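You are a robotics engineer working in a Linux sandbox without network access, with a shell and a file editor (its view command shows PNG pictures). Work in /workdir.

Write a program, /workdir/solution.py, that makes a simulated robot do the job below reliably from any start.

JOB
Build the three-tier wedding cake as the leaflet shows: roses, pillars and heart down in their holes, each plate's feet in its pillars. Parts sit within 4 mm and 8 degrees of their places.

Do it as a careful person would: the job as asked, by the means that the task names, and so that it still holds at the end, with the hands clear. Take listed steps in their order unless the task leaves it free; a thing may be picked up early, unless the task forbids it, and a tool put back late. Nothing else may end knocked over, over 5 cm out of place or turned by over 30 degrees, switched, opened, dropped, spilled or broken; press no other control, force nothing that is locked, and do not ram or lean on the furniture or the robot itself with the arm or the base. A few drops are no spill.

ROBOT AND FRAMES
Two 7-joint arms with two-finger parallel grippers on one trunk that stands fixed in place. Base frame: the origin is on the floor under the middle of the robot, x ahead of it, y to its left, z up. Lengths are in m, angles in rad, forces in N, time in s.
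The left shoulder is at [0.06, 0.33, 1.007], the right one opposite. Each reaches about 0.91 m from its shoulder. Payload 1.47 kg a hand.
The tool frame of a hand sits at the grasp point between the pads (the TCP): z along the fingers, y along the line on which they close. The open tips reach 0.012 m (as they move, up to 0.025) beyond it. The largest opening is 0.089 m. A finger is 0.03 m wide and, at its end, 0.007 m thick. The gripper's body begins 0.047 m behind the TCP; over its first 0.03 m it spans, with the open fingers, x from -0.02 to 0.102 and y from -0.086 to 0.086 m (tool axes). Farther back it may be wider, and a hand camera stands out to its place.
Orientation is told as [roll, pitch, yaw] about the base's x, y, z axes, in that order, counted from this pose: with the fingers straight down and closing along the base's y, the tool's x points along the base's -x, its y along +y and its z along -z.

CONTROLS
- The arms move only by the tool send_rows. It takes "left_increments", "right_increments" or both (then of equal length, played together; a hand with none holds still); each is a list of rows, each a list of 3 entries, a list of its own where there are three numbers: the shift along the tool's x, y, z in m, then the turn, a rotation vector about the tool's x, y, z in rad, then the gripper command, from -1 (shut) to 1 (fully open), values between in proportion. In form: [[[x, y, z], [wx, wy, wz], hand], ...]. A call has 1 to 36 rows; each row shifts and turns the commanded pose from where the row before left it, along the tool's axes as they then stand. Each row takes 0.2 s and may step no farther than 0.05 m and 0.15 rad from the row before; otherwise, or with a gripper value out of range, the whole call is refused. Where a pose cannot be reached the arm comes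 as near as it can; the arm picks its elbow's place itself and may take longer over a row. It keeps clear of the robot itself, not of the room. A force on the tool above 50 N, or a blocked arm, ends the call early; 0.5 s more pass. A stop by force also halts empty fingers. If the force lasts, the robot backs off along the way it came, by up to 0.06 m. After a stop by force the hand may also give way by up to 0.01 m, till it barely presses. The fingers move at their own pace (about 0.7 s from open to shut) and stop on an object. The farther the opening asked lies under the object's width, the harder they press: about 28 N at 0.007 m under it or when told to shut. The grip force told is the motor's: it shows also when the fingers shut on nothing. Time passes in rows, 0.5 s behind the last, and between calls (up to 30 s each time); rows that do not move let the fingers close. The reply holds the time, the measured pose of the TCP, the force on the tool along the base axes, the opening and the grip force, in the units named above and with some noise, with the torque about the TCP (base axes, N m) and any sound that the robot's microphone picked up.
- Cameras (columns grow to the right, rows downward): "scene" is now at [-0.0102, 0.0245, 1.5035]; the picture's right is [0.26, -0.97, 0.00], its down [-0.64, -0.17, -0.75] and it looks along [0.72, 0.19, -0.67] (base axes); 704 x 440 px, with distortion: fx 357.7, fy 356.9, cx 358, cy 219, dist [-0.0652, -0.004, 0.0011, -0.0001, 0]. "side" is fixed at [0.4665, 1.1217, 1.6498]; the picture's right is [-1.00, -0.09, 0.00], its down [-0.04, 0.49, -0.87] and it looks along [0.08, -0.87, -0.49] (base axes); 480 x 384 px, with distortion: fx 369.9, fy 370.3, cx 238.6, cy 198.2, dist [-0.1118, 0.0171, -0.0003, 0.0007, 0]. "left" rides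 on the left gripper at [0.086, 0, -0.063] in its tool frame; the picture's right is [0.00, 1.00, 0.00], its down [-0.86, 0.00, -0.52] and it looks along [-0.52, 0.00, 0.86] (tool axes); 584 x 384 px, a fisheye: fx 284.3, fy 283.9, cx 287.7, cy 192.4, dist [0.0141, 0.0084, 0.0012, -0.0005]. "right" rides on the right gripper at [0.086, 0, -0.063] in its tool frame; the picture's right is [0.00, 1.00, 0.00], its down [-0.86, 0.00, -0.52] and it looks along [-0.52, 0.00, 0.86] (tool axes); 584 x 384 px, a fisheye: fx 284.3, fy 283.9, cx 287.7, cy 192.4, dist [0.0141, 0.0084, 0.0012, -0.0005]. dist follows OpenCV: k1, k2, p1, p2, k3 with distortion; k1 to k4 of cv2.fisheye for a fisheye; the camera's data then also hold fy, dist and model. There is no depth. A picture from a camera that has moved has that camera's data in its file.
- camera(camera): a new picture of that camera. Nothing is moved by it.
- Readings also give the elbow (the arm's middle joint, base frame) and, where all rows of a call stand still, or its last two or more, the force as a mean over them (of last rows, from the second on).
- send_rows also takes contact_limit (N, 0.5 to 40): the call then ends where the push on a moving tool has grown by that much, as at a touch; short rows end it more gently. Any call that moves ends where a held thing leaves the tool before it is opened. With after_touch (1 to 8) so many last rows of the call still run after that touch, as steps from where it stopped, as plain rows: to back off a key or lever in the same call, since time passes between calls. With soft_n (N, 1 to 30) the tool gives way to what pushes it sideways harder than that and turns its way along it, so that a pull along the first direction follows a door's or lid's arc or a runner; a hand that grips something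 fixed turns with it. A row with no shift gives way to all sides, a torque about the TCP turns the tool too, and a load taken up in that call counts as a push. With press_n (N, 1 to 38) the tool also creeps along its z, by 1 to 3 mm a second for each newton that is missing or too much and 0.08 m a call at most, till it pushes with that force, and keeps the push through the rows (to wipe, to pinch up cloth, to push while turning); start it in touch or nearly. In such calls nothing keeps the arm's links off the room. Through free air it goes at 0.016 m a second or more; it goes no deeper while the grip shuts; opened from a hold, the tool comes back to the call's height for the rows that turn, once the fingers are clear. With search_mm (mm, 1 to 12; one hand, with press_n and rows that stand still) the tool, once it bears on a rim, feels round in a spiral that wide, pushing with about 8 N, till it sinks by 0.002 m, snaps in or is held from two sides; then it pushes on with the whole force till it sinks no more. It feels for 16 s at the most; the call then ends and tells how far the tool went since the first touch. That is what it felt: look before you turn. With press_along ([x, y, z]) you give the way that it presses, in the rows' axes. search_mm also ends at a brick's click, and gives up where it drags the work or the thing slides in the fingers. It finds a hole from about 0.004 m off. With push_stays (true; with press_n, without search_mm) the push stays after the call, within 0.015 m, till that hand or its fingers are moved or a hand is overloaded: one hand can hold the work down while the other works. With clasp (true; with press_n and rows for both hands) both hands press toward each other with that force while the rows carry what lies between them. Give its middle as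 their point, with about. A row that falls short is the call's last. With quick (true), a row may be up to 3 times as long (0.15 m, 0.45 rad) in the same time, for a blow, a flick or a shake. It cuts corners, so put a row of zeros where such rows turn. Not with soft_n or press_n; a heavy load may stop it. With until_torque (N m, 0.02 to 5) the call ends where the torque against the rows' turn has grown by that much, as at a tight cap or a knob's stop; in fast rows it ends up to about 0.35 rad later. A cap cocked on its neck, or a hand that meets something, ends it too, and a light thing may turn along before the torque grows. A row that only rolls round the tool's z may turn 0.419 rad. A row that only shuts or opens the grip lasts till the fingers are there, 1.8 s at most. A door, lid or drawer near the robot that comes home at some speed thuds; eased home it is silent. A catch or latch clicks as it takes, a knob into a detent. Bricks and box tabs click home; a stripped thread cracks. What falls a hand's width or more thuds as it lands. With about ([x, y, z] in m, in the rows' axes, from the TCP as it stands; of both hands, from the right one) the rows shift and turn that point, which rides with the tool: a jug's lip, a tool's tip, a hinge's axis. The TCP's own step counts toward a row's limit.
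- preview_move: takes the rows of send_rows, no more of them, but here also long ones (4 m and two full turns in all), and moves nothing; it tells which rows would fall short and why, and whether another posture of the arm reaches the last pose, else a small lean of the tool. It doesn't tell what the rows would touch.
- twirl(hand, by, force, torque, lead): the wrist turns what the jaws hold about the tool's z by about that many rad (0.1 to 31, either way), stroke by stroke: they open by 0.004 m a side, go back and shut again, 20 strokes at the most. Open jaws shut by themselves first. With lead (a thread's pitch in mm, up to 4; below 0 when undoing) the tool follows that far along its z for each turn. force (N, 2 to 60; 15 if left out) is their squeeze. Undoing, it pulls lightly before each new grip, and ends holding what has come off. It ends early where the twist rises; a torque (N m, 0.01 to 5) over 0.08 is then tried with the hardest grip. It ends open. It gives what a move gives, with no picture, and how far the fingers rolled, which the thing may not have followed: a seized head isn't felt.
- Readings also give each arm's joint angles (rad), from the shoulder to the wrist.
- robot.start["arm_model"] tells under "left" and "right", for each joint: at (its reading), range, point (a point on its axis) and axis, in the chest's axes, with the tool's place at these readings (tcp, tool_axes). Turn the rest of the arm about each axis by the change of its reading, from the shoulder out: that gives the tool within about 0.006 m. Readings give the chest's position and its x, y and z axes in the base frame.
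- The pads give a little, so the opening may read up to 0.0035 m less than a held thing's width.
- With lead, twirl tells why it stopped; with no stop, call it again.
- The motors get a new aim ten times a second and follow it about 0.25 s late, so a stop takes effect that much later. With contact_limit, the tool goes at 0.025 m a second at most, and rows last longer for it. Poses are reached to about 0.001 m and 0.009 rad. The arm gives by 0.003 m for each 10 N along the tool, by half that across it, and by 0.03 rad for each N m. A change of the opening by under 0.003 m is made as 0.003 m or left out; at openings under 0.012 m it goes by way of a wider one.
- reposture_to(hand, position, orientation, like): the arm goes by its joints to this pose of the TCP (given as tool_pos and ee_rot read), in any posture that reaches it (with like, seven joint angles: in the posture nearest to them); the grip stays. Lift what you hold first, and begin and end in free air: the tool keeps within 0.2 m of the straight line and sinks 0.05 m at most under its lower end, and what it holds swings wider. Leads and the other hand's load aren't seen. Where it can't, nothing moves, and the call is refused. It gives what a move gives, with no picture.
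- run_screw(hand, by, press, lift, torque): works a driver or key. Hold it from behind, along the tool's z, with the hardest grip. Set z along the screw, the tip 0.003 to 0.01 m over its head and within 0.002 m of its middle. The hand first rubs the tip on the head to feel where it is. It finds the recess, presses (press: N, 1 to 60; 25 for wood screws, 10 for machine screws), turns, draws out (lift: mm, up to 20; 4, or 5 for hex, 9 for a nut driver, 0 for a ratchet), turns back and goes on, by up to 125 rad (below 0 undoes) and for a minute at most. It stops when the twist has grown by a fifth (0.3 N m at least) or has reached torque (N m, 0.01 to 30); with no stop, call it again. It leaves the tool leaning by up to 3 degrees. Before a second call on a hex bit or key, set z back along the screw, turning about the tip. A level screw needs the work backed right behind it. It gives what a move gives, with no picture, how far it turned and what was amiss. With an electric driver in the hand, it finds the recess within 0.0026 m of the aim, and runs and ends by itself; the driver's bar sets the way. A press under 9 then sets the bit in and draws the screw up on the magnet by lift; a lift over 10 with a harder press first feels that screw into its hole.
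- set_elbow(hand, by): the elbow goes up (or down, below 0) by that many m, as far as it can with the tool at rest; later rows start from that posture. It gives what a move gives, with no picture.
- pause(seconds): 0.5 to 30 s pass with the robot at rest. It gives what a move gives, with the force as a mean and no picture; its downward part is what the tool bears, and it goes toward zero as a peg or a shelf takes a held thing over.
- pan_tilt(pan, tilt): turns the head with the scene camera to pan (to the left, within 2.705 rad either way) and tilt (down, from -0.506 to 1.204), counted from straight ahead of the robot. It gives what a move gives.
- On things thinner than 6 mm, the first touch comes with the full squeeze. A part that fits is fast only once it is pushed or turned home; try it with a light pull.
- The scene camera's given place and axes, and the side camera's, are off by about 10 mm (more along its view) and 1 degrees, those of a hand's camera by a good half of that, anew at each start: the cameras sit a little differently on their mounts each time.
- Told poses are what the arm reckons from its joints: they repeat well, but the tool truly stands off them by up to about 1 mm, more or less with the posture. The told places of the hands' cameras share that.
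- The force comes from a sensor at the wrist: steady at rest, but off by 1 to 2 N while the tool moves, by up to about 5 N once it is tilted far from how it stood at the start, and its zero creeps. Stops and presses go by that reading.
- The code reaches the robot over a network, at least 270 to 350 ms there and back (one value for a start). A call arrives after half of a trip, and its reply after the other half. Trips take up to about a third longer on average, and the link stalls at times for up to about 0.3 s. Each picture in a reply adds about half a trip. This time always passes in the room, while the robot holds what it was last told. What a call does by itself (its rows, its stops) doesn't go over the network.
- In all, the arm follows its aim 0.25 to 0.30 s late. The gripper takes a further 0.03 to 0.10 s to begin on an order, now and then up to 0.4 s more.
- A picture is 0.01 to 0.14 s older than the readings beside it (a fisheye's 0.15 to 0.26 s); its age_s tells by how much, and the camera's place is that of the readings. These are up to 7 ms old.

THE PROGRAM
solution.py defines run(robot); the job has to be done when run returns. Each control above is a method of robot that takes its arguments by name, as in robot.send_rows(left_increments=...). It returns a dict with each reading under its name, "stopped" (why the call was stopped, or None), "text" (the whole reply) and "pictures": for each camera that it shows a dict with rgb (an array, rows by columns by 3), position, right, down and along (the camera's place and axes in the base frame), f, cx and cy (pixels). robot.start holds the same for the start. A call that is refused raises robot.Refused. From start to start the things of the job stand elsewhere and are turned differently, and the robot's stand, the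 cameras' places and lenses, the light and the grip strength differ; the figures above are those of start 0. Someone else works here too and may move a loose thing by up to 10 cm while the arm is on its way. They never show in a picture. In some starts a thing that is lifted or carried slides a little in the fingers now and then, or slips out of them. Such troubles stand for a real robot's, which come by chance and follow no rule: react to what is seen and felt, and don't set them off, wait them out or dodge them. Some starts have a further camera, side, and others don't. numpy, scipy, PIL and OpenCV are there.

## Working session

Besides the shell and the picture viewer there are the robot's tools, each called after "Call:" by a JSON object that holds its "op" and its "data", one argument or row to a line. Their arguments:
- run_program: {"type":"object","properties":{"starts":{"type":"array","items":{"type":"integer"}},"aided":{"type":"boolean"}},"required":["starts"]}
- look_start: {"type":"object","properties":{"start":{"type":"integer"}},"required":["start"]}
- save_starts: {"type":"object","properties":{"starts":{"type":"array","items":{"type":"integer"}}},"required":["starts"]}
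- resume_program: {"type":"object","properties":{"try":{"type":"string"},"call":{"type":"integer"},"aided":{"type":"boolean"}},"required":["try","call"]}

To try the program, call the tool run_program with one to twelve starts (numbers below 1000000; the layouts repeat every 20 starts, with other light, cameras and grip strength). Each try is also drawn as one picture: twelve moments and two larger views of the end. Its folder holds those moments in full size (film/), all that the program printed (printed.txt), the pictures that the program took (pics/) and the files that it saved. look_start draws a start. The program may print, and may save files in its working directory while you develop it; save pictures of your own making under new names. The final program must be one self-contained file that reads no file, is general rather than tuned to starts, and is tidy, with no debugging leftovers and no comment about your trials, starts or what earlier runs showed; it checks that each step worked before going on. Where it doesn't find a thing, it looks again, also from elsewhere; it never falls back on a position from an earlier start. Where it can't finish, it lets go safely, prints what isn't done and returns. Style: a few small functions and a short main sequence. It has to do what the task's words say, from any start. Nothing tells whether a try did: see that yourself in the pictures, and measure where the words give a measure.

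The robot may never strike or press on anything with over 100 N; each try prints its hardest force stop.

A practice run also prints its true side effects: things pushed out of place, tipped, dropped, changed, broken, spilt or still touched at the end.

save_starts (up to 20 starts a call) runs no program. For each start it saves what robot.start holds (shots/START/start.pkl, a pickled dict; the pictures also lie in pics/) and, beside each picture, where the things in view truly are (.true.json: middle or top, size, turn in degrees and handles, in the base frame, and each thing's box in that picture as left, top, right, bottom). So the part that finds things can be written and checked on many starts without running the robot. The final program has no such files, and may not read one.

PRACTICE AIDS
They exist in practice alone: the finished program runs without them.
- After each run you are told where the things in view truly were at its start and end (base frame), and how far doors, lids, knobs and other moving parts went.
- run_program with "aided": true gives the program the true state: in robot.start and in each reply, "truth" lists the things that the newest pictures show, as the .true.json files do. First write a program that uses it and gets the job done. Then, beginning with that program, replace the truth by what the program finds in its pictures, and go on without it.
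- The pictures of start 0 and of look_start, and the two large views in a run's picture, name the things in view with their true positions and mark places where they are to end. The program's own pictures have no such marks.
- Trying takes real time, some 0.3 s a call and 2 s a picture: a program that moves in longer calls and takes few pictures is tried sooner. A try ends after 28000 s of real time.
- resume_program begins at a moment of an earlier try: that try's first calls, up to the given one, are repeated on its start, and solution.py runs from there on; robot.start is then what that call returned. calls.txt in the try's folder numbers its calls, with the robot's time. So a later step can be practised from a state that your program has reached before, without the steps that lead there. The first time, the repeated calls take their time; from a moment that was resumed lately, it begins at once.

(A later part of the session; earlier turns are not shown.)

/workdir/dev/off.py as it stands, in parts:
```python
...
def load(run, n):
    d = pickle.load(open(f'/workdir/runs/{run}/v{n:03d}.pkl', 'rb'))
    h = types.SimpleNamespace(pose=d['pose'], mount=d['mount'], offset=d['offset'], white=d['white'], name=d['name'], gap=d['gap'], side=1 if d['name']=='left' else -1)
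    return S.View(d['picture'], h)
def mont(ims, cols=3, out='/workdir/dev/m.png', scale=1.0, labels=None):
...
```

Call:
{"op": "run_program", "data": {
  "starts": [0,2,3]
}}

```text
start 0: the program ran to its end; ended at 359 s after 197 calls; force stops 0; side effects: none; picture: runs/012_start0/film.png
truly, at the start (base frame, m): bottom cake tier middle [0.777, 0.056, 0.779], turned -90.0 degrees; pink sugar rose middle [0.626, -0.348, 0.762], turned -90.0 degrees; pink sugar rose middle [0.626, -0.288, 0.762], turned -90.0 degrees; pink sugar rose middle [0.626, -0.228, 0.762], turned -90.0 degrees; pink sugar rose middle [0.627, -0.168, 0.762], turned -90.0 degrees; large red sugar rose middle [0.627, -0.108, 0.765], turned -90.0 degrees; long pillar middle [0.683, 0.232, 0.783], turned -90.0 degrees; long pillar middle [0.683, 0.294, 0.783], turned -90.0 degrees; long pillar middle [0.683, 0.356, 0.783], turned -90.0 degrees; long pillar middle [0.683, 0.418, 0.783], turned -90.0 degrees; middle cake tier middle [0.823, 0.321, 0.79], turned -90.0 degrees; small yellow sugar rose middle [0.696, -0.348, 0.76], turned -90.0 degrees; small yellow sugar rose middle [0.696, -0.288, 0.76], turned -90.0 degrees; small yellow sugar rose middle [0.696, -0.228, 0.76], turned -90.0 degrees; small yellow sugar rose middle [0.697, -0.168, 0.76], turned -90.0 degrees; short pillar middle [0.618, 0.232, 0.773], turned -90.0 degrees
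truly, at the end (base frame, m): bottom cake tier middle [0.777, 0.056, 0.779], turned -90.0 degrees; pink sugar rose middle [0.699, 0.056, 0.822], turned -55.0 degrees; pink sugar rose middle [0.777, -0.023, 0.822], turned -73.0 degrees; pink sugar rose middle [0.778, 0.135, 0.822], turned -73.0 degrees; pink sugar rose middle [0.856, 0.056, 0.822], turned -105.0 degrees; large red sugar rose middle [0.778, 0.057, 0.825], turned -77.0 degrees; long pillar middle [0.814, 0.02, 0.843], turned -102.0 degrees; long pillar middle [0.815, 0.093, 0.843], turned -98.0 degrees; long pillar middle [0.741, 0.02, 0.843], turned -123.0 degrees; long pillar middle [0.741, 0.093, 0.843], turned -118.0 degrees; middle cake tier middle [0.826, 0.299, 0.792], turned -89.0 degrees; small yellow sugar rose middle [0.696, -0.348, 0.76], turned -90.0 degrees; small yellow sugar rose middle [0.696, -0.288, 0.76], turned -90.0 degrees; small yellow sugar rose middle [0.696, -0.228, 0.76], turned -90.0 degrees; small yellow sugar rose middle [0.697, -0.168, 0.76], turned -90.0 degrees; short pillar middle [0.618, 0.232, 0.773], turned -90.0 degrees
The cake is not finished: the middle tier is not held firmly

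start 2: the program ran to its end; ended at 230 s after 130 calls; force stops 0; side effects: none; picture: runs/012_start2/film.png
truly, at the start (base frame, m): bottom cake tier middle [0.784, 0.051, 0.779], turned -88.0 degrees; pink sugar rose middle [0.645, -0.358, 0.762], turned -88.0 degrees; pink sugar rose middle [0.644, -0.298, 0.762], turned -88.0 degrees; pink sugar rose middle [0.642, -0.238, 0.762], turned -88.0 degrees; pink sugar rose middle [0.64, -0.178, 0.762], turned -88.0 degrees; large red sugar rose middle [0.639, -0.118, 0.765], turned -88.0 degrees; long pillar middle [0.684, 0.223, 0.783], turned -88.0 degrees; long pillar middle [0.682, 0.285, 0.783], turned -88.0 degrees; long pillar middle [0.68, 0.347, 0.783], turned -88.0 degrees; long pillar middle [0.679, 0.409, 0.783], turned -88.0 degrees; middle cake tier middle [0.821, 0.317, 0.79], turned -88.0 degrees; small yellow sugar rose middle [0.715, -0.356, 0.76], turned -88.0 degrees; small yellow sugar rose middle [0.714, -0.296, 0.76], turned -88.0 degrees; small yellow sugar rose middle [0.712, -0.236, 0.76], turned -88.0 degrees; small yellow sugar rose middle [0.71, -0.176, 0.76], turned -88.0 degrees; short pillar middle [0.619, 0.221, 0.773], turned -88.0 degrees
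truly, at the end (base frame, m): bottom cake tier middle [0.784, 0.051, 0.779], turned -88.0 degrees; pink sugar rose middle [0.705, 0.048, 0.822], turned -55.0 degrees; pink sugar rose middle [0.786, -0.028, 0.822], turned -68.0 degrees; pink sugar rose middle [0.781, 0.13, 0.822], turned -65.0 degrees; pink sugar rose middle [0.863, 0.053, 0.822], turned -78.0 degrees; large red sugar rose middle [0.784, 0.051, 0.825], turned -77.0 degrees; long pillar middle [0.822, 0.016, 0.843], turned -112.0 degrees; long pillar middle [0.682, 0.285, 0.783], turned -88.0 degrees; long pillar middle [0.68, 0.347, 0.783], turned -88.0 degrees; long pillar middle [0.679, 0.409, 0.783], turned -88.0 degrees; middle cake tier middle [0.821, 0.317, 0.79], turned -88.0 degrees; small yellow sugar rose middle [0.715, -0.356, 0.76], turned -88.0 degrees; small yellow sugar rose middle [0.714, -0.296, 0.76], turned -88.0 degrees; small yellow sugar rose middle [0.712, -0.236, 0.76], turned -88.0 degrees; small yellow sugar rose middle [0.71, -0.176, 0.76], turned -88.0 degrees; short pillar middle [0.619, 0.221, 0.773], turned -88.0 degrees
The cake is not finished: the long pillar does not stand in its hole

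start 3: the program ran to its end; ended at 348 s after 198 calls; force stops 0; side effects: tier middle is still touched; picture: runs/012_start3/film.png
truly, at the start (base frame, m): bottom cake tier middle [0.776, 0.03, 0.779], turned -92.0 degrees; pink sugar rose middle [0.614, -0.37, 0.762], turned -92.0 degrees; pink sugar rose middle [0.615, -0.31, 0.762], turned -92.0 degrees; pink sugar rose middle [0.617, -0.25, 0.762], turned -92.0 degrees; pink sugar rose middle [0.619, -0.19, 0.762], turned -92.0 degrees; large red sugar rose middle [0.621, -0.13, 0.765], turned -92.0 degrees; long pillar middle [0.686, 0.208, 0.783], turned -92.0 degrees; long pillar middle [0.688, 0.27, 0.783], turned -92.0 degrees; long pillar middle [0.69, 0.332, 0.783], turned -92.0 degrees; long pillar middle [0.692, 0.394, 0.783], turned -92.0 degrees; middle cake tier middle [0.829, 0.294, 0.79], turned -92.0 degrees; small yellow sugar rose middle [0.684, -0.372, 0.76], turned -92.0 degrees; small yellow sugar rose middle [0.685, -0.312, 0.76], turned -92.0 degrees; small yellow sugar rose middle [0.687, -0.252, 0.76], turned -92.0 degrees; small yellow sugar rose middle [0.689, -0.192, 0.76], turned -92.0 degrees; short pillar middle [0.621, 0.21, 0.773], turned -92.0 degrees
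truly, at the end (base frame, m): bottom cake tier middle [0.776, 0.03, 0.779], turned -92.0 degrees; pink sugar rose middle [0.697, 0.032, 0.822], turned -57.0 degrees; pink sugar rose middle [0.774, -0.049, 0.822], turned -73.0 degrees; pink sugar rose middle [0.778, 0.109, 0.822], turned -70.0 degrees; pink sugar rose middle [0.855, 0.028, 0.822], turned -82.0 degrees; large red sugar rose middle [0.776, 0.03, 0.825], turned -84.0 degrees; long pillar middle [0.812, -0.008, 0.843], turned -117.0 degrees; long pillar middle [0.814, 0.066, 0.843], turned -99.0 degrees; long pillar middle [0.738, -0.006, 0.843], turned -117.0 degrees; long pillar middle [0.741, 0.068, 0.843], turned -119.0 degrees; middle cake tier middle [0.83, 0.279, 0.804], turned -91.0 degrees; small yellow sugar rose middle [0.684, -0.372, 0.76], turned -92.0 degrees; small yellow sugar rose middle [0.685, -0.312, 0.76], turned -92.0 degrees; small yellow sugar rose middle [0.687, -0.252, 0.76], turned -92.0 degrees; small yellow sugar rose middle [0.689, -0.192, 0.76], turned -92.0 degrees; short pillar middle [0.621, 0.21, 0.773], turned -92.0 degrees
The cake is not finished: the middle tier is not held firmly
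```

```bash
cd /workdir; grep -v ' rows ' runs/012_start0/log.txt | cut -c1-200 | head -150
```

```text
left reposture [0.5994 0.4199 0.9699] q [-0.51  0.07  0.13  2.52 -0.7  -0.51  0.4 ]
right reposture [ 0.5999 -0.4192  0.9695] q [-0.31  0.07 -0.08  2.51 -0.72 -0.51  0.44]
left reposture [0.5994 0.4203 0.9702] q [-0.51  0.07  0.13  2.52 -0.7  -0.51  0.4 ]
   picture 1 left
left reposture [0.5794 0.2895 0.9699] q [-0.18 -0.04  0.37  2.66  0.34 -0.49 -0.18]
   picture 2 left
left reposture [0.5703 0.1489 0.9702] q [ 0.51  0.05  0.06  2.54  0.71 -0.52 -0.42]
   picture 3 left
left reposture [0.7032 0.2255 0.9226] q [-0.32  0.46  0.38  2.15 -0.48 -0.38  0.12]
   picture 4 left
   picture 5 left
   picture 6 left
   picture 7 left
   picture 8 left
   picture 9 left
left mount [ 3.7656 -0.4826  6.091   1.1303  8.0033 -3.4236] n 78 rms 0.1597
tips px [0.5117 1.6828] [0.7771 0.0562 0.8213]
left mount [ 3.4967 -1.2209  6.4413 -0.3402  8.6457 -3.6394] n 78 rms 0.1499
left bottom [0.7776 0.0562 0.8211] -0.131 offset [0. 0. 0.]
right reposture [ 0.6001 -0.4202  0.9701] q [-0.31  0.07 -0.08  2.51 -0.72 -0.51  0.44]
   picture 10 right
right reposture [ 0.5798 -0.2904  0.97  ] q [ 0.02 -0.04  0.17  2.67  0.32 -0.5  -0.18]
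   picture 11 right
right reposture [ 0.5704 -0.1509  0.9702] q [ 0.21  0.05  0.36  2.54  0.73 -0.53 -0.45]
   picture 12 right
right reposture [ 0.7288 -0.1142  0.9164] q [-0.14  0.6   0.42  1.96 -0.3  -0.3  -0.06]
   picture 13 right
   picture 14 right
   picture 15 right
   picture 16 right
   picture 17 right
   picture 18 right
right mount [ 0.1488  6.0073  0.049   0.8261  5.3795 -7.5703] n 69 rms 0.2814
tips px [-0.228   3.2614] [0.7754 0.0566 0.8208]
right mount [ 0.3524  4.2838  0.4893 -3.5523  4.31   -6.9702] n 72 rms 0.2785
right bottom [0.7762 0.057  0.8206] -0.1153 offset [ 1.4229 -0.8288  0.5863]
tiers [0.8237 0.3211 0.8224] 0.0013 [ 0.8361 -0.2031  0.8191]
search red rose 0.9 [ 0.628  -0.1125  0.7779]
search pink rose 0.9234 [ 0.6265 -0.1635  0.7737]
search pink rose 0.8852 [ 0.6265 -0.351   0.7737]
search pink rose 0.8772 [ 0.628  -0.291   0.7737]
search pink rose 0.8668 [ 0.628  -0.2265  0.7737]
search yellow rose 0.9641 [ 0.697  -0.1665  0.7713]
search yellow rose 0.9321 [ 0.697  -0.2265  0.7713]
search yellow rose 0.9075 [ 0.6985 -0.288   0.7713]
search yellow rose 0.8968 [ 0.6985 -0.348   0.7713]
search heart 1.0 [ 0.682  -0.132   0.8016]
search long pillar 0.8125 [0.6835 0.294  0.8271]
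search long pillar 0.7896 [0.6835 0.3555 0.8271]
search long pillar 0.7325 [0.6835 0.4185 0.8271]
search long pillar 0.7253 [0.6835 0.231  0.8271]
search short pillar 0.8017 [0.6175 0.294  0.8071]
search short pillar 0.7326 [0.6175 0.231  0.8071]
search short pillar 0.7302 [0.6175 0.3555 0.8071]
search short pillar 0.7143 [0.6175 0.4185 0.8071]
=== peg pink rose [ 0.6265 -0.1635  0.7611] -> [0.8566 0.056  0.8211]
plan right [57.     34.3865 25.8543] 0.7121 0.398
   picture 19 right
blob pink rose 0.9055 [ 0.5354 -3.9422  0.    ]
   picture 20 right
   picture 21 right
refresh 5 [ 0.2433 -0.2223 -0.2607] -0.1234 [ 0.2  0.  -0.1  0.  -0.  -0.1 -0.   0.1 -0.  -0.1]
probe pink rose [0. 0. 0.] short 6.97
   picture 22 right
blob pink rose 0.8649 [-0.3282  1.7528  0.    ]
=== peg pink rose [ 0.628  -0.2265  0.7611] -> [0.7778 0.1352 0.8211]
plan right [57.     10.3368 32.9465] 0.398 0.398
   picture 23 right
blob pink rose 0.9083 [-1.207  -0.9428  0.    ]
   picture 24 right
   picture 25 right
refresh 6 [ 0.2241 -0.0965 -0.3006] -0.0892 [ 0.1  0.1 -0.1 -0.1 -0.1  0.   0.  -0.1  0.   0.1  0.1 -0.1]
probe pink rose [0. 0. 0.] short 0.0219
   picture 26 right
blob pink rose 0.8587 [-0.1594  1.1363 -0.    ]
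=== peg red rose [ 0.628  -0.1125  0.7611] -> [0.7776 0.0562 0.8211]
plan right [57.     14.9594 28.2881] 0.2301 0.1253
   picture 27 right
blob red rose 0.8976 [-1.1438  5.5326 -0.    ]
   picture 28 right
   picture 29 right
refresh 5 [ 0.236  -0.1676 -0.4282] -0.0377 [ 0.1 -0.1  0.1  0.1 -0.  -0.1 -0.2  0.1  0.1 -0.1]
probe red rose [0. 0. 0.] short 11.7683
probe red rose [1.7612 0.9478 0.    ] short 19.4683
probe red rose [-1.7612 -0.9478  0.    ] short 19.4683
probe red rose [0.0597 1.9991 0.    ] short 0.1683
   picture 30 right
blob red rose 0.8571 [-0.5069  2.2878 -0.    ]
=== peg pink rose [ 0.628  -0.291   0.7611] -> [ 0.7774 -0.0228  0.8211]
plan right [57.      3.9394 23.1815] 0.398 0.398
   picture 31 right
blob pink rose 0.9141 [-1.4198  3.9542  0.    ]
   picture 32 right
   picture 33 right
refresh 6 [ 0.2118 -0.1951 -0.3843] -0.1819 [-0.1  0.  -0.   0.   0.1 -0.1 -0.3  0.   0.3  0.   0.  -0.1]
probe pink rose [0. 0. 0.] short -0.0141
   picture 34 right
blob pink rose 0.8718 [-0.7762  0.6594 -0.    ]
=== peg pink rose [ 0.6265 -0.351   0.7611] -> [0.6986 0.0563 0.8211]
plan right [57.     -2.11   31.1748] 0.398 0.398
   picture 35 right
blob pink rose 0.9156 [-0.2648  4.3256  0.    ]
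   picture 36 right
   picture 37 right
refresh 5 [ 0.0654 -0.4363 -0.2896] -0.1209 [-0.1  0.1  0.1 -0.2 -0.  -0.1  0.1  0.1 -0.  -0.1]
probe pink rose [0. 0. 0.] short 17.0581
probe pink rose [1.7112 1.0353 0.    ] short 19.6581
probe pink rose [-1.7112 -1.0353  0.    ] short 18.9581
probe pink rose [-0.041   1.9996  0.    ] short 19.6581
probe pink rose [ 0.041  -1.9996  0.    ] short 1.2581
   picture 38 right
blob pink rose 0.8652 [-0.5885  0.8994 -0.    ]
=== peg long pillar [0.6835 0.231  0.7611] -> [0.8143 0.0193 0.8211]
plan left [ 57.      -9.0129 -22.3825] 0.0 0.0
   picture 39 left
socket 0.2756 [-0.6  0.2 -0. ]
   picture 40 left
   picture 41 left
refresh 2 [ 0.2772  0.26   -0.0147] -0.1473 [-0.  0.  0. -0.]
probe long pillar [0. 0. 0.] short -0.1796
   picture 42 left
socket 0.2022 [-0.2 -0.2  0. ]
=== peg long pillar [0.6835 0.294  0.7611] -> [0.8145 0.0928 0.8211]
plan left [ 57.      -9.2938 -17.4445] 0.1047 0.0
   picture 43 left
socket 0.2816 [-0.6 -1.2 -0. ]
   picture 44 left
   picture 45 left
refresh 2 [-0.3098 -0.5772  0.1806] -0.146 [ 0.2  0.1 -0.2 -0.1]
probe long pillar [0. 0. 0.] short -0.2822
   picture 46 left
socket 0.2585 [-0.2 -0.2 -0. ]
=== peg long pillar [0.6835 0.3555 0.7611] -> [0.7408 0.0195 0.8211]
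plan left [ 57.       2.3539 -24.5159] 0.0 0.0
   picture 47 left
socket 0.3243 [-0.6 -0.6 -0. ]
   picture 48 left
   picture 49 left
refresh 2 [-0.778  -0.605  -0.0241] -0.1543 [-0.  0.  0. -0.]
probe long pillar [0. 0. 0.] short 0.122
   picture 50 left
socket 0.2608 [ 0.6  0.6 -0. ]
=== peg long pillar [0.6835 0.4185 0.7611] -> [0.7409 0.093  0.8211]
plan left [ 57.       8.0915 -19.1843] 0.0 0.0
   picture 51 left
socket 0.2976 [-0.4 -0.8 -0. ]
   picture 52 left
   picture 53 left
refresh 1 [ 0.0298  0.3177 -0.0003] -0.1339 [ 0. -0.]
probe long pillar [0. 0. 0.] short 0.3497
```

View /workdir/runs/012_start0/film.png

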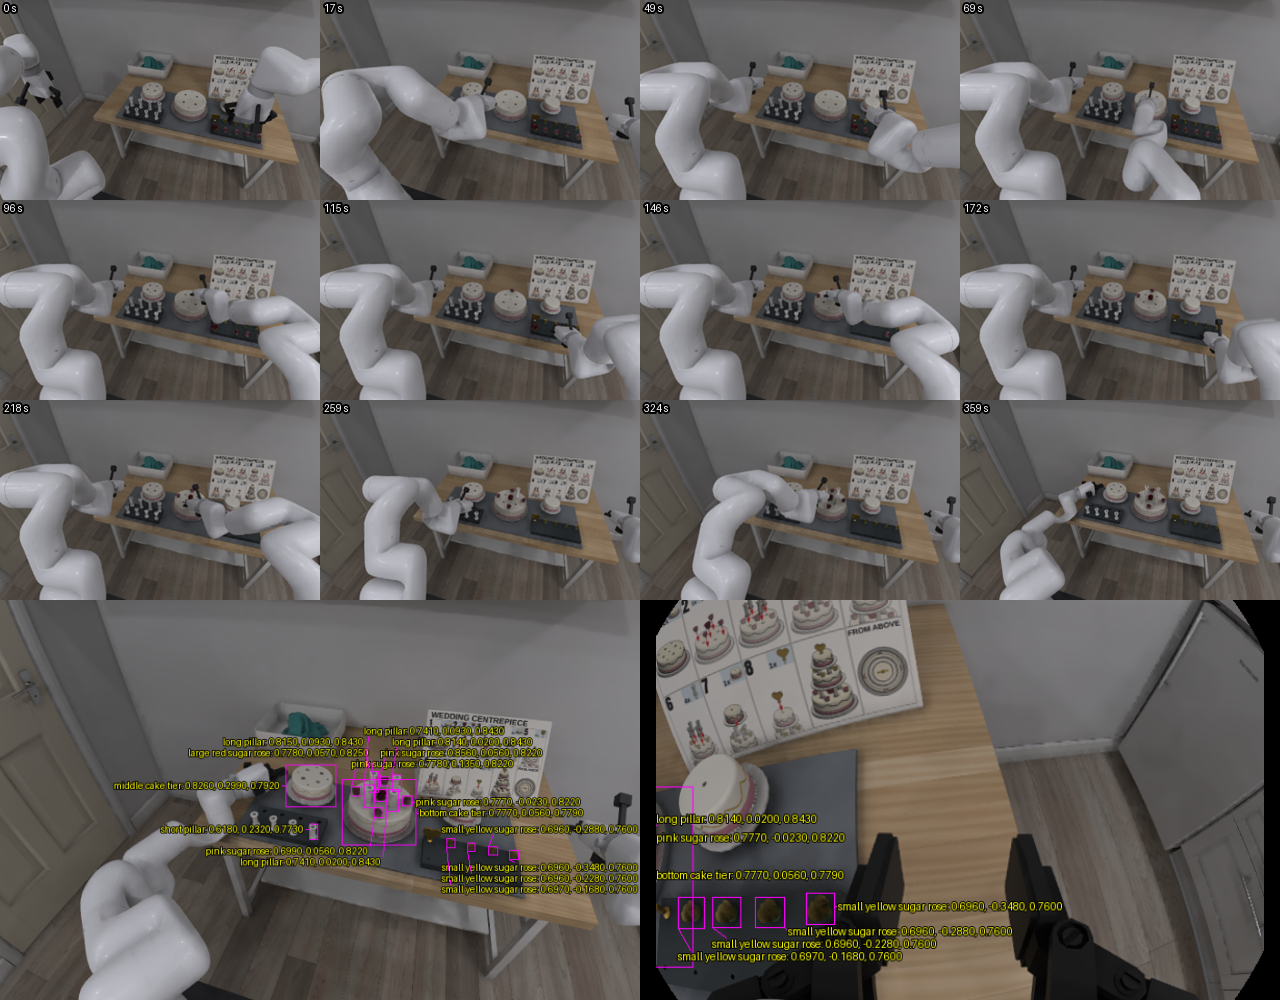

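```bash
cd /workdir; sed -n '/=== tier/,$p' runs/012_start0/log.txt | cut -c1-220; sed -n '/=== tier/,$p' runs/012_start3/log.txt | cut -c1-220 | tail -16; python dev/off.py 012_start0 55-62 4 0.8
```

```text
=== tier middle tier
left rows 9 at [0.7114 0.2871 0.8877] err [ 1.2835 -0.7015 -0.1809] q [ 0.48  0.68 -0.19  2.06  0.76 -0.76 -0.2 ] F [0.2 0.3 0. ] gap 0.0 t 330.9 
   picture 55 left
left rows 5 at [0.7132 0.3559 0.8872] err [ 2.2887 -1.1131 -0.6809] q [-0.31  0.68  0.02  2.04 -0.78 -0.81  0.31] F [-0.3  1.1  0.5] gap 0.0 t 334.0 
   picture 56 left
measured middle tier [0.8216 0.3203 0.8252] [-0.11    0.9982 -0.2069] 16 1.3777
rim plan (np.float64(-0.00177742487183148), np.float64(-0.5235987755982988)) [np.float64(0.0256), np.float64(0.0038), np.float64(0.0111), np.float64(0.0092), np.float64(0.0099)]
rim plan (np.float64(0.0025886546706779257), np.float64(-0.6283185307179586)) [np.float64(0.0256), np.float64(0.0038), np.float64(0.0111), np.float64(0.0092), np.float64(0.0099)]
rim plan (np.float64(-0.00808602147529058), np.float64(-0.4188790204786391)) [np.float64(0.0256), np.float64(0.0038), np.float64(0.0111), np.float64(0.0092), np.float64(0.0099)]
rim plan (np.float64(0.008463044397883479), np.float64(-0.7330382858376184)) [np.float64(0.0256), np.float64(0.0038), np.float64(0.0111), np.float64(0.0092), np.float64(0.0099)]
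rim plan (np.float64(0.011472534445008398), np.float64(-0.8377580409572782)) [np.float64(0.0256), np.float64(0.0038), np.float64(0.0111), np.float64(0.0092), np.float64(0.0099)]
left rows 13 at [0.7985 0.4307 0.8723] err [ 1.8092 -1.0908 -2.656 ] q [-1.08  1.3   1.17  1.57 -0.73  0.22  0.96] F [-0.5  0.9  0.1] gap 0.025 t 339.6 
left rows 4 at [0.7988 0.4305 0.7936] err [ 2.1092 -1.2908 -1.356 ] q [-1.03  1.44  1.09  1.52 -0.74  0.15  0.86] F [-0.5  1.2  0.2] gap 0.025 t 342.1 
left rows 10 at [0.8276 0.4144 0.7722] err [ 1.5684 -1.127  -0.9704] q [-0.92  1.52  1.09  1.35 -0.71  0.17  0.82] F [-0.8  1.6  0. ] gap 0.025 t 345.0 
   picture 57 left
left rows 10 at [0.8253 0.4105 0.8031] err [ 2.3468 -1.6732 -1.3336] q [-1.04  1.88  1.4   1.44 -0.85  0.04  0.38] F [-0.4  1.7  0.1] gap 0.0253 t 348.4 
   picture 58 left
left rows 2 at [0.8253 0.4123 0.8031] err [ 2.8508 -1.312   4.4729] q [-1.05  1.89  1.41  1.43 -0.85  0.04  0.36] F [-0.4  1.6 -0.2] gap 0.0131 t 350.2 
   picture 59 left
left rows 6 at [0.8265 0.4101 0.7975] err [ 1.6951 -1.2087 -0.6314] q [-1.02  1.91  1.53  1.27 -0.61  0.44  0.08] F [-0.7  1.7  0.5] gap 0.0131 t 352.9 
   picture 60 left
left rows 1 at [0.8264 0.4097 0.7971] err [ 1.5951 -1.6087 -1.0314] q [-1.02  1.91  1.53  1.27 -0.61  0.44  0.08] F [-0.7  1.6  0.5] gap 0.0 t 354.8 
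left rows 8 at [0.8258 0.4143 0.8159] err [ 1.73   -1.3775 -1.3267] q [-1.02  1.96  1.59  1.24 -0.19  0.51 -0.21] F [-0.7  1.9  0.3] gap 0.0 t 357.2 
   picture 61 left
TROUBLE the middle tier is not held firmly
   picture 62 left
   picture 63 right
left rows 13 at [0.8172 0.4047 0.8739] err [ 2.2121 -0.3994 -1.6078] q [-1.02  1.41  1.27  1.44 -0.77  0.38  0.88] F [-1.3 -2.7  0.6] gap 0.0247 t 329.5 
left rows 4 at [0.8176 0.4046 0.7935] err [ 2.6121 -0.4994 -2.0078] q [-0.98  1.56  1.22  1.38 -0.81  0.32  0.79] F [-1.1 -2.4  0.9] gap 0.0247 t 331.2 
left rows 10 at [0.845  0.3848 0.7718] err [ 2.5321 -1.0577 -1.9222] q [-0.85  1.62  1.23  1.21 -0.78  0.33  0.74] F [-1.5 -2.5  0.5] gap 0.0247 t 334.0 
   picture 57 left
left rows 10 at [0.8418 0.3819 0.8033] err [ 2.7442 -0.9441 -1.6854] q [-0.96  1.94  1.52  1.32 -0.81  0.2   0.26] F [-1.2 -3.  -0.3] gap 0.0252 t 337.4 
   picture 58 left
left rows 2 at [0.841  0.3837 0.7973] err [ 2.295  -0.6277 -1.8789] q [-0.96  1.92  1.49  1.33 -0.71  0.18  0.18] F [-1.  -3.1 -0.2] gap 0.0132 t 339.1 
   picture 59 left
left rows 6 at [0.8431 0.3811 0.797 ] err [ 2.293  -0.6908 -1.6831] q [-0.88  1.87  1.55  1.1  -0.46  0.57 -0.05] F [-0.7 -3.5 -0.8] gap 0.0132 t 341.6 
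   picture 60 left
left rows 1 at [0.8431 0.381  0.7971] err [ 2.293  -0.7908 -1.5831] q [-0.88  1.87  1.55  1.1  -0.46  0.57 -0.05] F [-0.5 -3.5 -0.1] gap 0.0041 t 343.3 
left rows 8 at [0.8429 0.386  0.8161] err [ 2.3672 -0.2124 -1.6785] q [-0.86  1.88  1.56  1.01 -0.03  0.68 -0.28] F [-0.3 -4.3 -2.7] gap 0.0065 t 345.8 
   picture 61 left
TROUBLE the middle tier is not held firmly
   picture 62 left
   picture 63 right
```

View /workdir/dev/m.png

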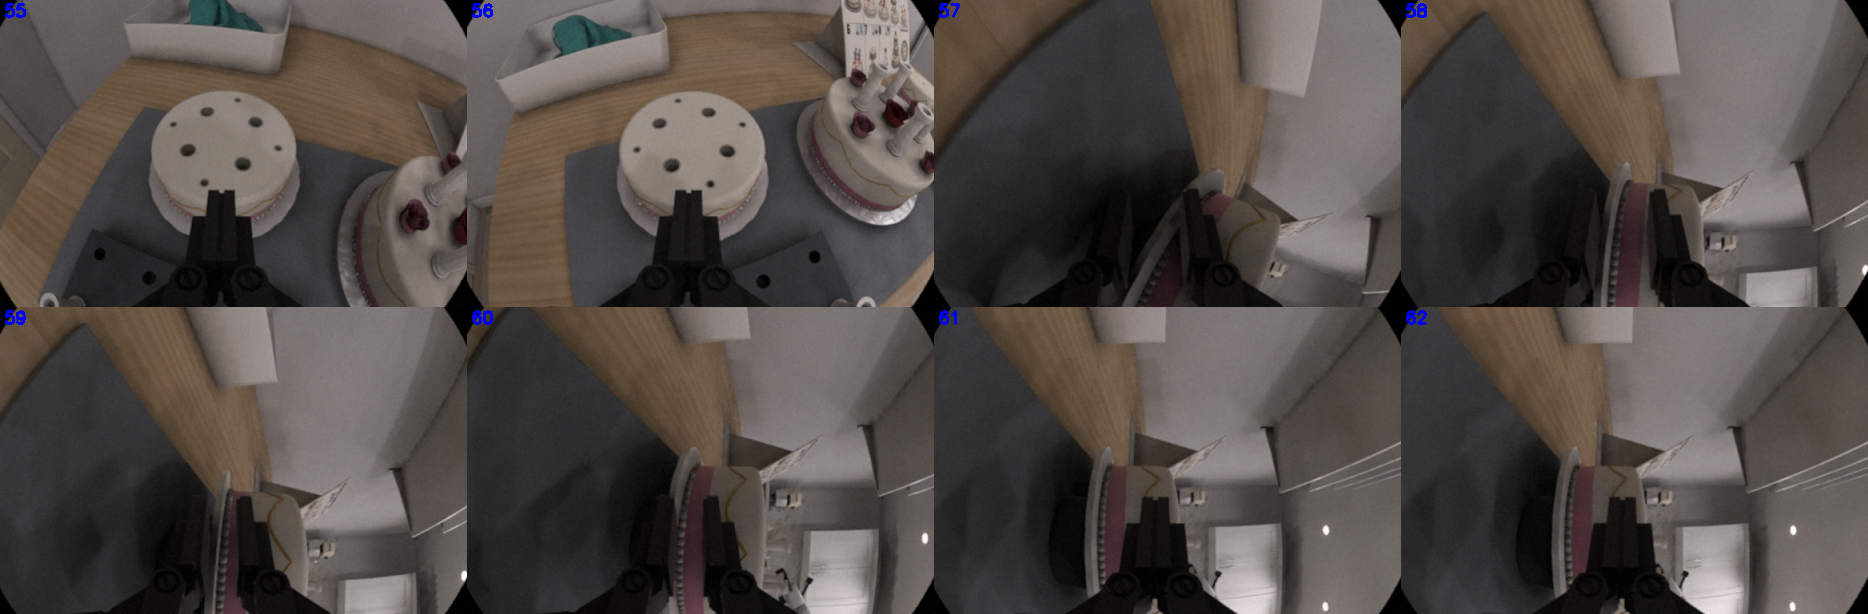

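```bash
cd /workdir; grep -E '^left|probe|===' runs/012_start0/log.txt | sed -E 's/q \[[^]]*\]//' | cut -c1-260 | sed -n '1,90p'
```

```text
left rows 1 at [0.3413 0.6148 1.0454] err [-0.4  0.3  0. ]  F [-0.1 -0.1 -0.1] gap 0.0 t 1.6 
left reposture [0.5994 0.4199 0.9699] 
left reposture [0.5994 0.4203 0.9702] 
left reposture [0.5794 0.2895 0.9699] 
left reposture [0.5703 0.1489 0.9702] 
left reposture [0.7032 0.2255 0.9226] 
left rows 1 at [0.7039 0.2251 0.9219] err [ 0.3848  0.2342 -0.1259]  F [-0.9  0.9  0. ] gap 0.0 t 21.3 
left rows 6 at [0.6555 0.1061 0.9036] err [0.2879 1.2317 0.1191]  F [-0.6  1.2  0.1] gap 0.0 t 24.7 
left rows 11 at [0.6574 0.1106 0.904 ] err [0.3991 0.9427 0.5191]  F [-0.6  1.5 -0.2] gap 0.0 t 28.4 
left rows 6 at [0.6428 0.1122 0.9144] err [ 0.5073 -0.2226  0.1587]  F [-0.5  1.6  0.5] gap 0.0 t 31.8 
left rows 4 at [ 0.6149 -0.0129  0.9219] err [ 0.0932 -0.2779 -0.1259]  F [-0.5  1.8  0.2] gap 0.0 t 34.2 
left rows 4 at [0.6843 0.0623 0.8975] err [ 0.4935 -0.7606 -0.1775]  F [-0.3  0.7 -0.1] gap 0.0 t 36.5 
left mount [ 3.7656 -0.4826  6.091   1.1303  8.0033 -3.4236] n 78 rms 0.1597
left mount [ 3.4967 -1.2209  6.4413 -0.3402  8.6457 -3.6394] n 78 rms 0.1499
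left bottom [0.7776 0.0562 0.8211] -0.131 offset [0. 0. 0.]
left rows 14 at [0.6605 0.4687 0.9583] err [ 0.5    -1.3     0.1521]  F [ 0.5  0.4 -0.2] gap 0.0 t 42.1 
=== peg pink rose [ 0.6265 -0.1635  0.7611] -> [0.8566 0.056  0.8211]
left rows 1 at [0.6605 0.4691 0.9388] err [ 0.5    -0.9     0.6521]  F [0.  0.3 0. ] gap 0.0 t 81.6 
probe pink rose [0. 0. 0.] short 6.97
=== peg pink rose [ 0.628  -0.2265  0.7611] -> [0.7778 0.1352 0.8211]
probe pink rose [0. 0. 0.] short 0.0219
=== peg red rose [ 0.628  -0.1125  0.7611] -> [0.7776 0.0562 0.8211]
probe red rose [0. 0. 0.] short 11.7683
probe red rose [1.7612 0.9478 0.    ] short 19.4683
probe red rose [-1.7612 -0.9478  0.    ] short 19.4683
probe red rose [0.0597 1.9991 0.    ] short 0.1683
=== peg pink rose [ 0.628  -0.291   0.7611] -> [ 0.7774 -0.0228  0.8211]
probe pink rose [0. 0. 0.] short -0.0141
=== peg pink rose [ 0.6265 -0.351   0.7611] -> [0.6986 0.0563 0.8211]
probe pink rose [0. 0. 0.] short 17.0581
probe pink rose [1.7112 1.0353 0.    ] short 19.6581
probe pink rose [-1.7112 -1.0353  0.    ] short 18.9581
probe pink rose [-0.041   1.9996  0.    ] short 19.6581
probe pink rose [ 0.041  -1.9996  0.    ] short 1.2581
=== peg long pillar [0.6835 0.231  0.7611] -> [0.8143 0.0193 0.8211]
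left rows 6 at [0.6912 0.2345 0.864 ] err [-0.008   1.1821 -1.1479]  F [0.1 0.8 0.1] gap 0.0368 t 231.4 
left rows 6 at [0.6723 0.2334 0.8166] err [ 0.2642  0.4768 -0.5479]  F [-0.3  0.8  0.4] gap 0.0368 t 234.8 
left rows 1 at [0.6723 0.2335 0.8165] err [ 0.2642  0.5768 -0.6479]  F [-0.2  0.9  0.4] gap 0.024 t 236.0 
left rows 4 at [0.6724 0.2335 0.85  ] err [ 0.3642  0.5768 -1.1479]  F [0.2 0.6 0.4] gap 0.024 t 238.2 
left rows 13 at [0.7349 0.0519 0.9389] err [-0.0515 -0.0763 -1.5943]  F [-0.3  1.   0.5] gap 0.024 t 242.0 
left rows 7 at [0.8051 0.0234 0.9008] err [ 0.5321 -0.2667 -1.6796]  F [-0.2  1.   0.1] gap 0.024 t 245.0 
left rows 14 at [0.8057 0.0238 0.8763] err [1.1321 0.1333 0.8204]  F [0.  0.9 1.1] gap 0.024 t 249.0 stopped in row 14 (left hand): the force on the tool changed by as much as was asked; the commanded pose now lies on the row's line, as far along as the tool g
probe long pillar [0. 0. 0.] short -0.1796
left rows 1 at [0.8057 0.0238 0.8762] err [ 0.   0.  -0.1]  F [-0.1  0.9  0.6] gap 0.0371 t 250.2 
left rows 7 at [0.8223 0.0194 0.9251] err [-0.3043 -0.6207 -0.0332]  F [-0.1  0.8  0.2] gap 0.0371 t 252.5 
=== peg long pillar [0.6835 0.294  0.7611] -> [0.8145 0.0928 0.8211]
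left rows 10 at [0.6921 0.297  0.8639] err [ 0.8808  0.72   -1.2479]  F [0.  0.9 0.4] gap 0.0371 t 256.4 
left rows 6 at [0.6735 0.2949 0.8156] err [ 1.4556  0.3235 -1.5479]  F [0.  0.6 0.3] gap 0.0371 t 259.2 
left rows 1 at [0.6734 0.2947 0.8156] err [ 1.3556  0.1235 -1.5479]  F [0.  0.6 0.5] gap 0.024 t 260.5 
left rows 4 at [0.6731 0.295  0.8494] err [ 1.0556  0.4235 -1.7479]  F [-0.1  0.6  0.3] gap 0.024 t 262.8 
left rows 13 at [0.7346 0.1192 0.9285] err [ 0.91    0.9786 -1.1016]  F [0.  0.7 0.5] gap 0.024 t 266.5 
left rows 7 at [0.806  0.0945 0.9012] err [ 1.0596 -0.651  -0.5822]  F [-0.2  0.6  0.1] gap 0.024 t 269.3 
left rows 14 at [0.8061 0.0948 0.8755] err [ 1.1596 -0.351   0.7178]  F [0.3 1.1 1. ] gap 0.024 t 273.2 stopped in row 14 (left hand): the force on the tool changed by as much as was asked; the commanded pose now lies on the row's line, as far along as the too
probe long pillar [0. 0. 0.] short -0.2822
left rows 1 at [0.8061 0.0949 0.8754] err [ 0.   0.1 -0.1]  F [-0.1  1.1  0.5] gap 0.0368 t 274.5 
left rows 7 at [0.8228 0.0933 0.9253] err [ 0.665  -0.1132 -0.0285]  F [-0.1  0.8  0.2] gap 0.0368 t 276.9 
=== peg long pillar [0.6835 0.3555 0.7611] -> [0.7408 0.0195 0.8211]
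left rows 10 at [0.6909 0.3593 0.866 ] err [0.3    0.0085 0.8521]  F [0.2 0.2 0.4] gap 0.0368 t 280.5 
left rows 6 at [0.6723 0.3542 0.818 ] err [ 0.3907 -0.2482  0.8521]  F [-0.2  0.3  0.3] gap 0.0368 t 283.1 
left rows 1 at [0.6721 0.3541 0.8178] err [ 0.1907 -0.3482  0.6521]  F [-0.1  0.3  0.4] gap 0.0243 t 284.4 
left rows 4 at [0.6718 0.3541 0.8513] err [-0.1093 -0.3482  0.1521]  F [-0.1  0.5  0.5] gap 0.0243 t 286.7 
left rows 17 at [0.6631 0.0556 0.9325] err [0.4128 0.5258 0.6978]  F [-0.4  1.2  0.3] gap 0.0243 t 291.1 
left rows 7 at [0.7304 0.0229 0.905 ] err [ 0.2672 -0.4633  1.222 ]  F [0.1 1.1 0.1] gap 0.0243 t 294.0 
left rows 14 at [0.7309 0.0236 0.8779] err [0.7672 0.2367 1.122 ]  F [-0.2  0.3  2.5] gap 0.0243 t 298.4 
probe long pillar [0. 0. 0.] short 0.122
left rows 1 at [0.7309 0.023  0.8763] err [ 0.7672 -0.3633 -0.478 ]  F [-0.2  1.2  0.2] gap 0.0371 t 299.7 
left rows 7 at [0.7487 0.0188 0.9249] err [ 0.6823 -0.2499 -0.2238]  F [0.  0.9 0.4] gap 0.0371 t 302.0 
=== peg long pillar [0.6835 0.4185 0.7611] -> [0.7409 0.093  0.8211]
left rows 13 at [0.692  0.4221 0.8653] err [ 1.8147 -0.8824  0.1521]  F [0.3 0.4 0.3] gap 0.0371 t 306.1 
left rows 6 at [0.6733 0.4159 0.8175] err [ 1.0905 -0.2517  0.3521]  F [0.  0.4 0.2] gap 0.0371 t 309.5 
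left rows 1 at [0.6733 0.415  0.8171] err [ 1.0905 -1.1517 -0.0479]  F [0.  0.2 0.1] gap 0.0243 t 310.8 
left rows 4 at [0.6733 0.4152 0.8511] err [ 1.0905 -0.9517 -0.0479]  F [0.4 0.4 0. ] gap 0.0243 t 313.2 
left rows 13 at [0.6613 0.1211 0.9119] err [0.9769 0.0484 0.8494]  F [0.  1.  0.4] gap 0.0243 t 316.7 
left rows 6 at [0.732  0.0964 0.9032] err [ 0.8103 -0.3256  0.1497]  F [-0.5  0.7  0.3] gap 0.0243 t 319.6 
left rows 14 at [0.7323 0.0957 0.8774] err [ 1.1103 -1.0256  1.3497]  F [-0.3  0.7  1.9] gap 0.0243 t 323.5 
probe long pillar [0. 0. 0.] short 0.3497
left rows 1 at [0.7323 0.0956 0.8761] err [ 1.1103 -1.1256  0.0497]  F [-0.1  1.1  0.2] gap 0.0371 t 324.8 
left rows 7 at [0.7501 0.0929 0.9248] err [ 1.1405 -1.3453 -0.3476]  F [-0.4  0.9  0.5] gap 0.0371 t 327.2 
=== tier middle tier
left rows 9 at [0.7114 0.2871 0.8877] err [ 1.2835 -0.7015 -0.1809]  F [0.2 0.3 0. ] gap 0.0 t 330.9 
left rows 5 at [0.7132 0.3559 0.8872] err [ 2.2887 -1.1131 -0.6809]  F [-0.3  1.1  0.5] gap 0.0 t 334.0 
left rows 13 at [0.7985 0.4307 0.8723] err [ 1.8092 -1.0908 -2.656 ]  F [-0.5  0.9  0.1] gap 0.025 t 339.6 
left rows 4 at [0.7988 0.4305 0.7936] err [ 2.1092 -1.2908 -1.356 ]  F [-0.5  1.2  0.2] gap 0.025 t 342.1 
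left rows 10 at [0.8276 0.4144 0.7722] err [ 1.5684 -1.127  -0.9704]  F [-0.8  1.6  0. ] gap 0.025 t 345.0 
left rows 10 at [0.8253 0.4105 0.8031] err [ 2.3468 -1.6732 -1.3336]  F [-0.4  1.7  0.1] gap 0.0253 t 348.4 
left rows 2 at [0.8253 0.4123 0.8031] err [ 2.8508 -1.312   4.4729]  F [-0.4  1.6 -0.2] gap 0.0131 t 350.2 
left rows 6 at [0.8265 0.4101 0.7975] err [ 1.6951 -1.2087 -0.6314]  F [-0.7  1.7  0.5] gap 0.0131 t 352.9 
left rows 1 at [0.8264 0.4097 0.7971] err [ 1.5951 -1.6087 -1.0314]  F [-0.7  1.6  0.5] gap 0.0 t 354.8 
left rows 8 at [0.8258 0.4143 0.8159] err [ 1.73   -1.3775 -1.3267]  F [-0.7  1.9  0.3] gap 0.0 t 357.2 
```

```bash
cd /workdir; grep -h -o 'stopped in row.*' runs/012_start*/log.txt | sed -E 's/[0-9]+/N/' | sort | uniq -c; python - <<'EOF'
import pickle, glob
d = pickle.load(open(sorted(glob.glob('/workdir/shots/*/start.pkl'))[0],'rb'))
print(d['arm_model']['left']['range']); print(d['arm_model']['right']['range'])
EOF
cat > dev/u2.py <<'EOF'
from off import *
ims=[]; lab=[]
for r in ('012_start0','012_start3'):
    for n in (57,58,59,60,61):
        im = load(r,n).picture['rgb'][150:384,190:400].astype(float)
        ims.append(np.clip((im/255)**0.6*330,0,255)); lab.append(n)
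mont(ims,5,scale=1.8,labels=lab)
EOF
cd dev; python u2.py
```

```text
      3 stopped in row N (left hand): the force on the tool changed by as much as was asked; the commanded pose now lies on the row's line, as far along as the tool got
     21 stopped in row N (right hand): the force on the tool changed by as much as was asked; the commanded pose now lies on the row's line, as far along as the tool got
[[-3.05433, 3.05433], [-2.02458, 2.05949], [-3.05433, 3.05433], [-0.05236, 3.15905], [-3.05433, 3.05433], [-1.65806, 3.10669], [-3.05433, 3.05433]]
[[-3.05433, 3.05433], [-2.02458, 2.05949], [-3.05433, 3.05433], [-0.05236, 3.15905], [-3.05433, 3.05433], [-1.65806, 3.10669], [-3.05433, 3.05433]]
```

View /workdir/dev/m.png

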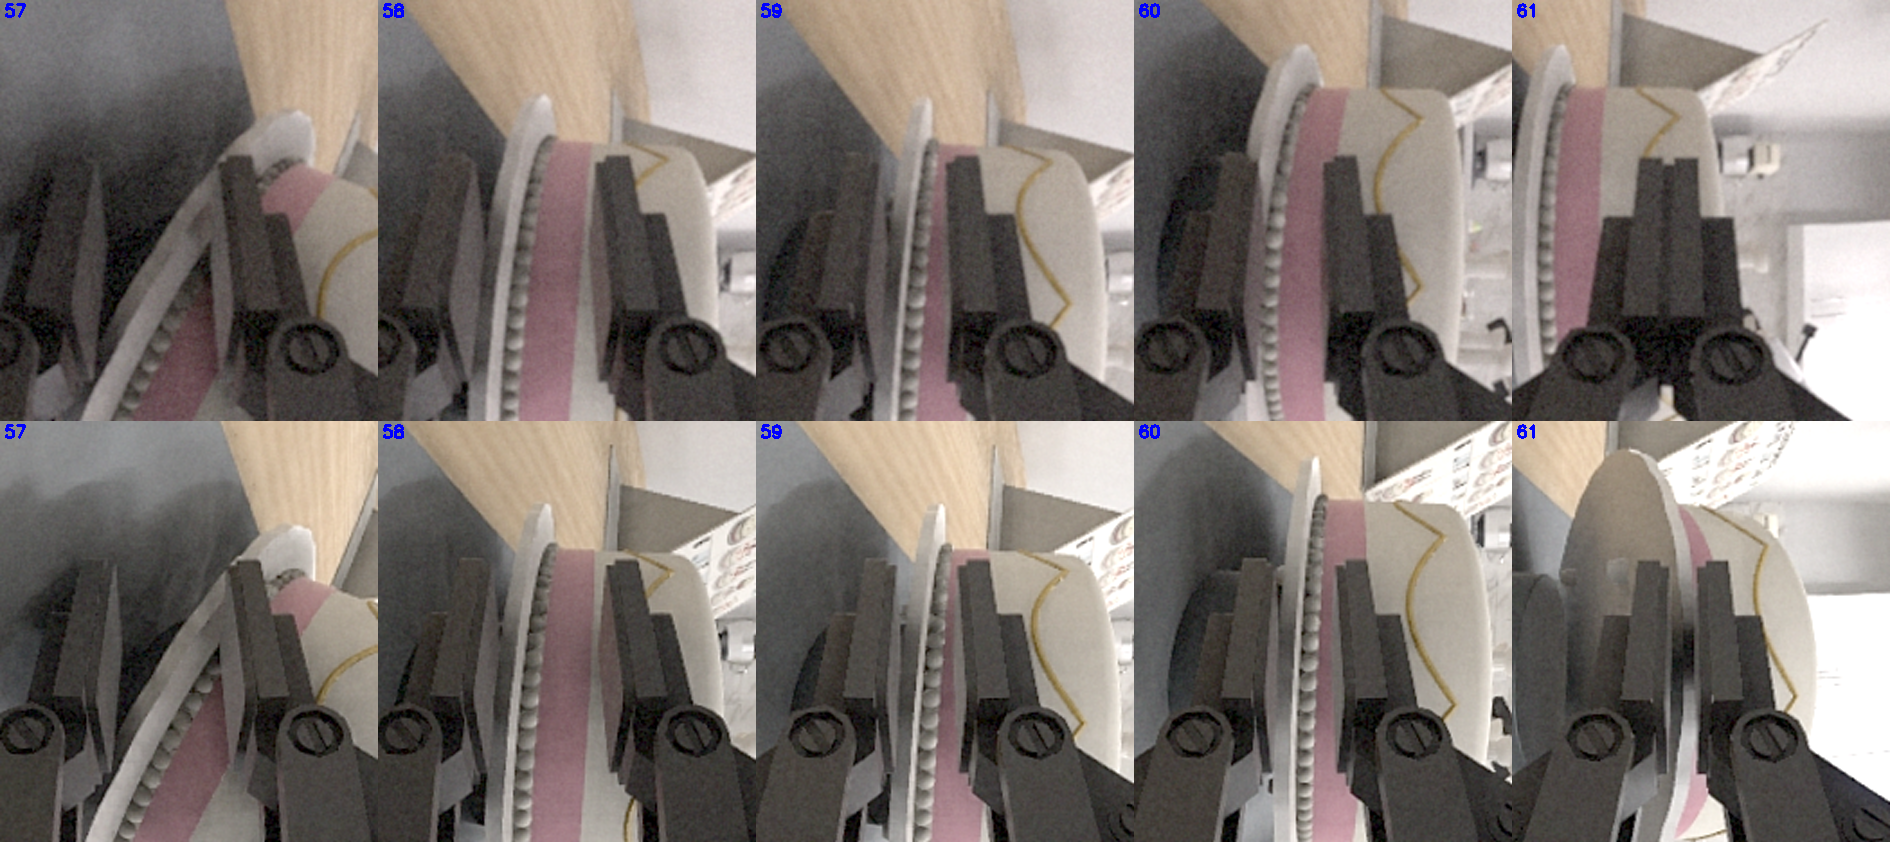

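```bash
cd /workdir; ls -la --time-style=full-iso runs/012_start0/ | head -12; ls -la --time-style=full-iso solution.py; head -5 runs/012_start0/calls.txt; tail -3 runs/012_start0/calls.txt; python - <<'EOF'
import json
d=json.load(open('/workdir/start0/pics/000_scene.true.json')) if __import__('os').path.exists('/workdir/start0/pics/000_scene.true.json') else None
import glob
f=sorted(glob.glob('/workdir/shots/*/pics/*scene.true.json'))[0]
d=json.load(open(f)); print(f); print([t for t in d if 'tier' in str(t)] if isinstance(d,list) else str(d)[:1500])
EOF
grep -n -B3 -A12 'does not stand' runs/012_start2/log.txt | cut -c1-200; python dev/off.py 012_start2 39-42 4 0.8
```

```text
total 43072
drwxr-xr-x  4 agent agent    4096 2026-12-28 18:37:10.533626300 +0000 .
drwxr-xr-x 26 agent agent    4096 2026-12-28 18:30:18.229608909 +0000 ..
-rw-r--r--  1 agent agent    4007 1970-01-01 00:00:00.000000000 +0000 calls.txt
drwxr-xr-x  2 agent agent    4096 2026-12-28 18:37:10.501626298 +0000 film
-rw-r--r--  1 agent agent 1417477 1970-01-01 00:00:00.000000000 +0000 film.png
-rw-r--r--  1 agent agent   28412 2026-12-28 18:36:58.909625809 +0000 log.txt
drwxr-xr-x  2 agent agent    4096 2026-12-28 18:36:59.748561843 +0000 pics
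-rw-r--r--  1 agent agent      61 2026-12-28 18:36:57.143023890 +0000 printed.txt
-rw-r--r--  1 agent agent   47468 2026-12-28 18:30:17.321029475 +0000 solution.py
-rw-r--r--  1 agent agent  673810 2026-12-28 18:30:28.477609342 +0000 v001.pkl
-rw-r--r--  1 agent agent  673810 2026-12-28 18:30:31.213282791 +0000 v002.pkl
-rw-r--r-- 1 agent agent 47468 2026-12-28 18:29:56.397607988 +0000 solution.py
1 1.6 s send_rows
2 4.8 s reposture_to
3 6.5 s send_rows
4 10.8 s reposture_to
5 12.1 s reposture_to
195 358.0 s camera
196 358.6 s camera
197 359.1 s camera
/workdir/shots/0/pics/000_scene.true.json
{'time_s': 0.0, 'things': [{'name': 'bottom cake tier', 'centre': [0.777, 0.056, 0.779], 'size': [0.24, 0.24, 0.083], 'yaw': -90.0, 'tilt': 0, 'foot_top_z': [0.738, 0.821], 'box': [376, 197, 457, 269]}, {'name': 'pink sugar rose', 'centre': [0.626, -0.348, 0.762], 'size': [0.032, 0.032, 0.041], 'yaw': -90.0, 'tilt': 0, 'foot_top_z': [0.741, 0.782], 'box': [563, 295, 575, 307]}, {'name': 'pink sugar rose', 'centre': [0.626, -0.288, 0.762], 'size': [0.032, 0.032, 0.041], 'yaw': -90.0, 'tilt': 0, 'foot_top_z': [0.741, 0.782], 'box': [538, 289, 551, 302]}, {'name': 'pink sugar rose', 'centre': [0.626, -0.228, 0.762], 'size': [0.032, 0.032, 0.041], 'yaw': -90.0, 'tilt': 0, 'foot_top_z': [0.741, 0.782], 'box': [514, 284, 526, 297]}, {'name': 'pink sugar rose', 'centre': [0.627, -0.168, 0.762], 'size': [0.032, 0.032, 0.041], 'yaw': -90.0, 'tilt': 0, 'foot_top_z': [0.741, 0.782], 'box': [489, 280, 501, 292]}, {'name': 'large red sugar rose', 'centre': [0.627, -0.108, 0.765], 'size': [0.042, 0.042, 0.048], 'yaw': -90.0, 'tilt': 0, 'foot_top_z': [0.741, 0.789], 'box': [464, 273, 479, 288]}, {'name': 'long pillar', 'centre': [0.683, 0.232, 0.783], 'size': [0.026, 0.026, 0.088], 'yaw': -90.0,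 'tilt': 0, 'foot_top_z': [0.739, 0.827], 'box': [347, 225, 355, 247]}, {'name': 'long pillar', 'centre': [0.683, 0.294, 0.783], 'size': [0.026, 0.026, 0.088], 'yaw': -90.0, 'tilt': 0, 'foot_top_z': [0.739, 0.827], 'box': [325, 220, 335, 244]}, {'name': 'long pillar', 'centre': [0.683, 0.356, 0.783],
190-left rows 7 at [0.8258 0.0139 0.925 ] err [-0.3128 -1.1951 -0.6834] q [ 0.41  0.91  0.    1.32  0.19 -0.08 -0.18] F [ 0.2 -0.1  0.2] gap 0.0372 t 227.4 
191-   picture 42 left
192-socket 0.141 [ 6.  -2.2 -0. ]
193:TROUBLE the long pillar does not stand in its hole
194-   picture 43 left
195-   picture 44 right
```

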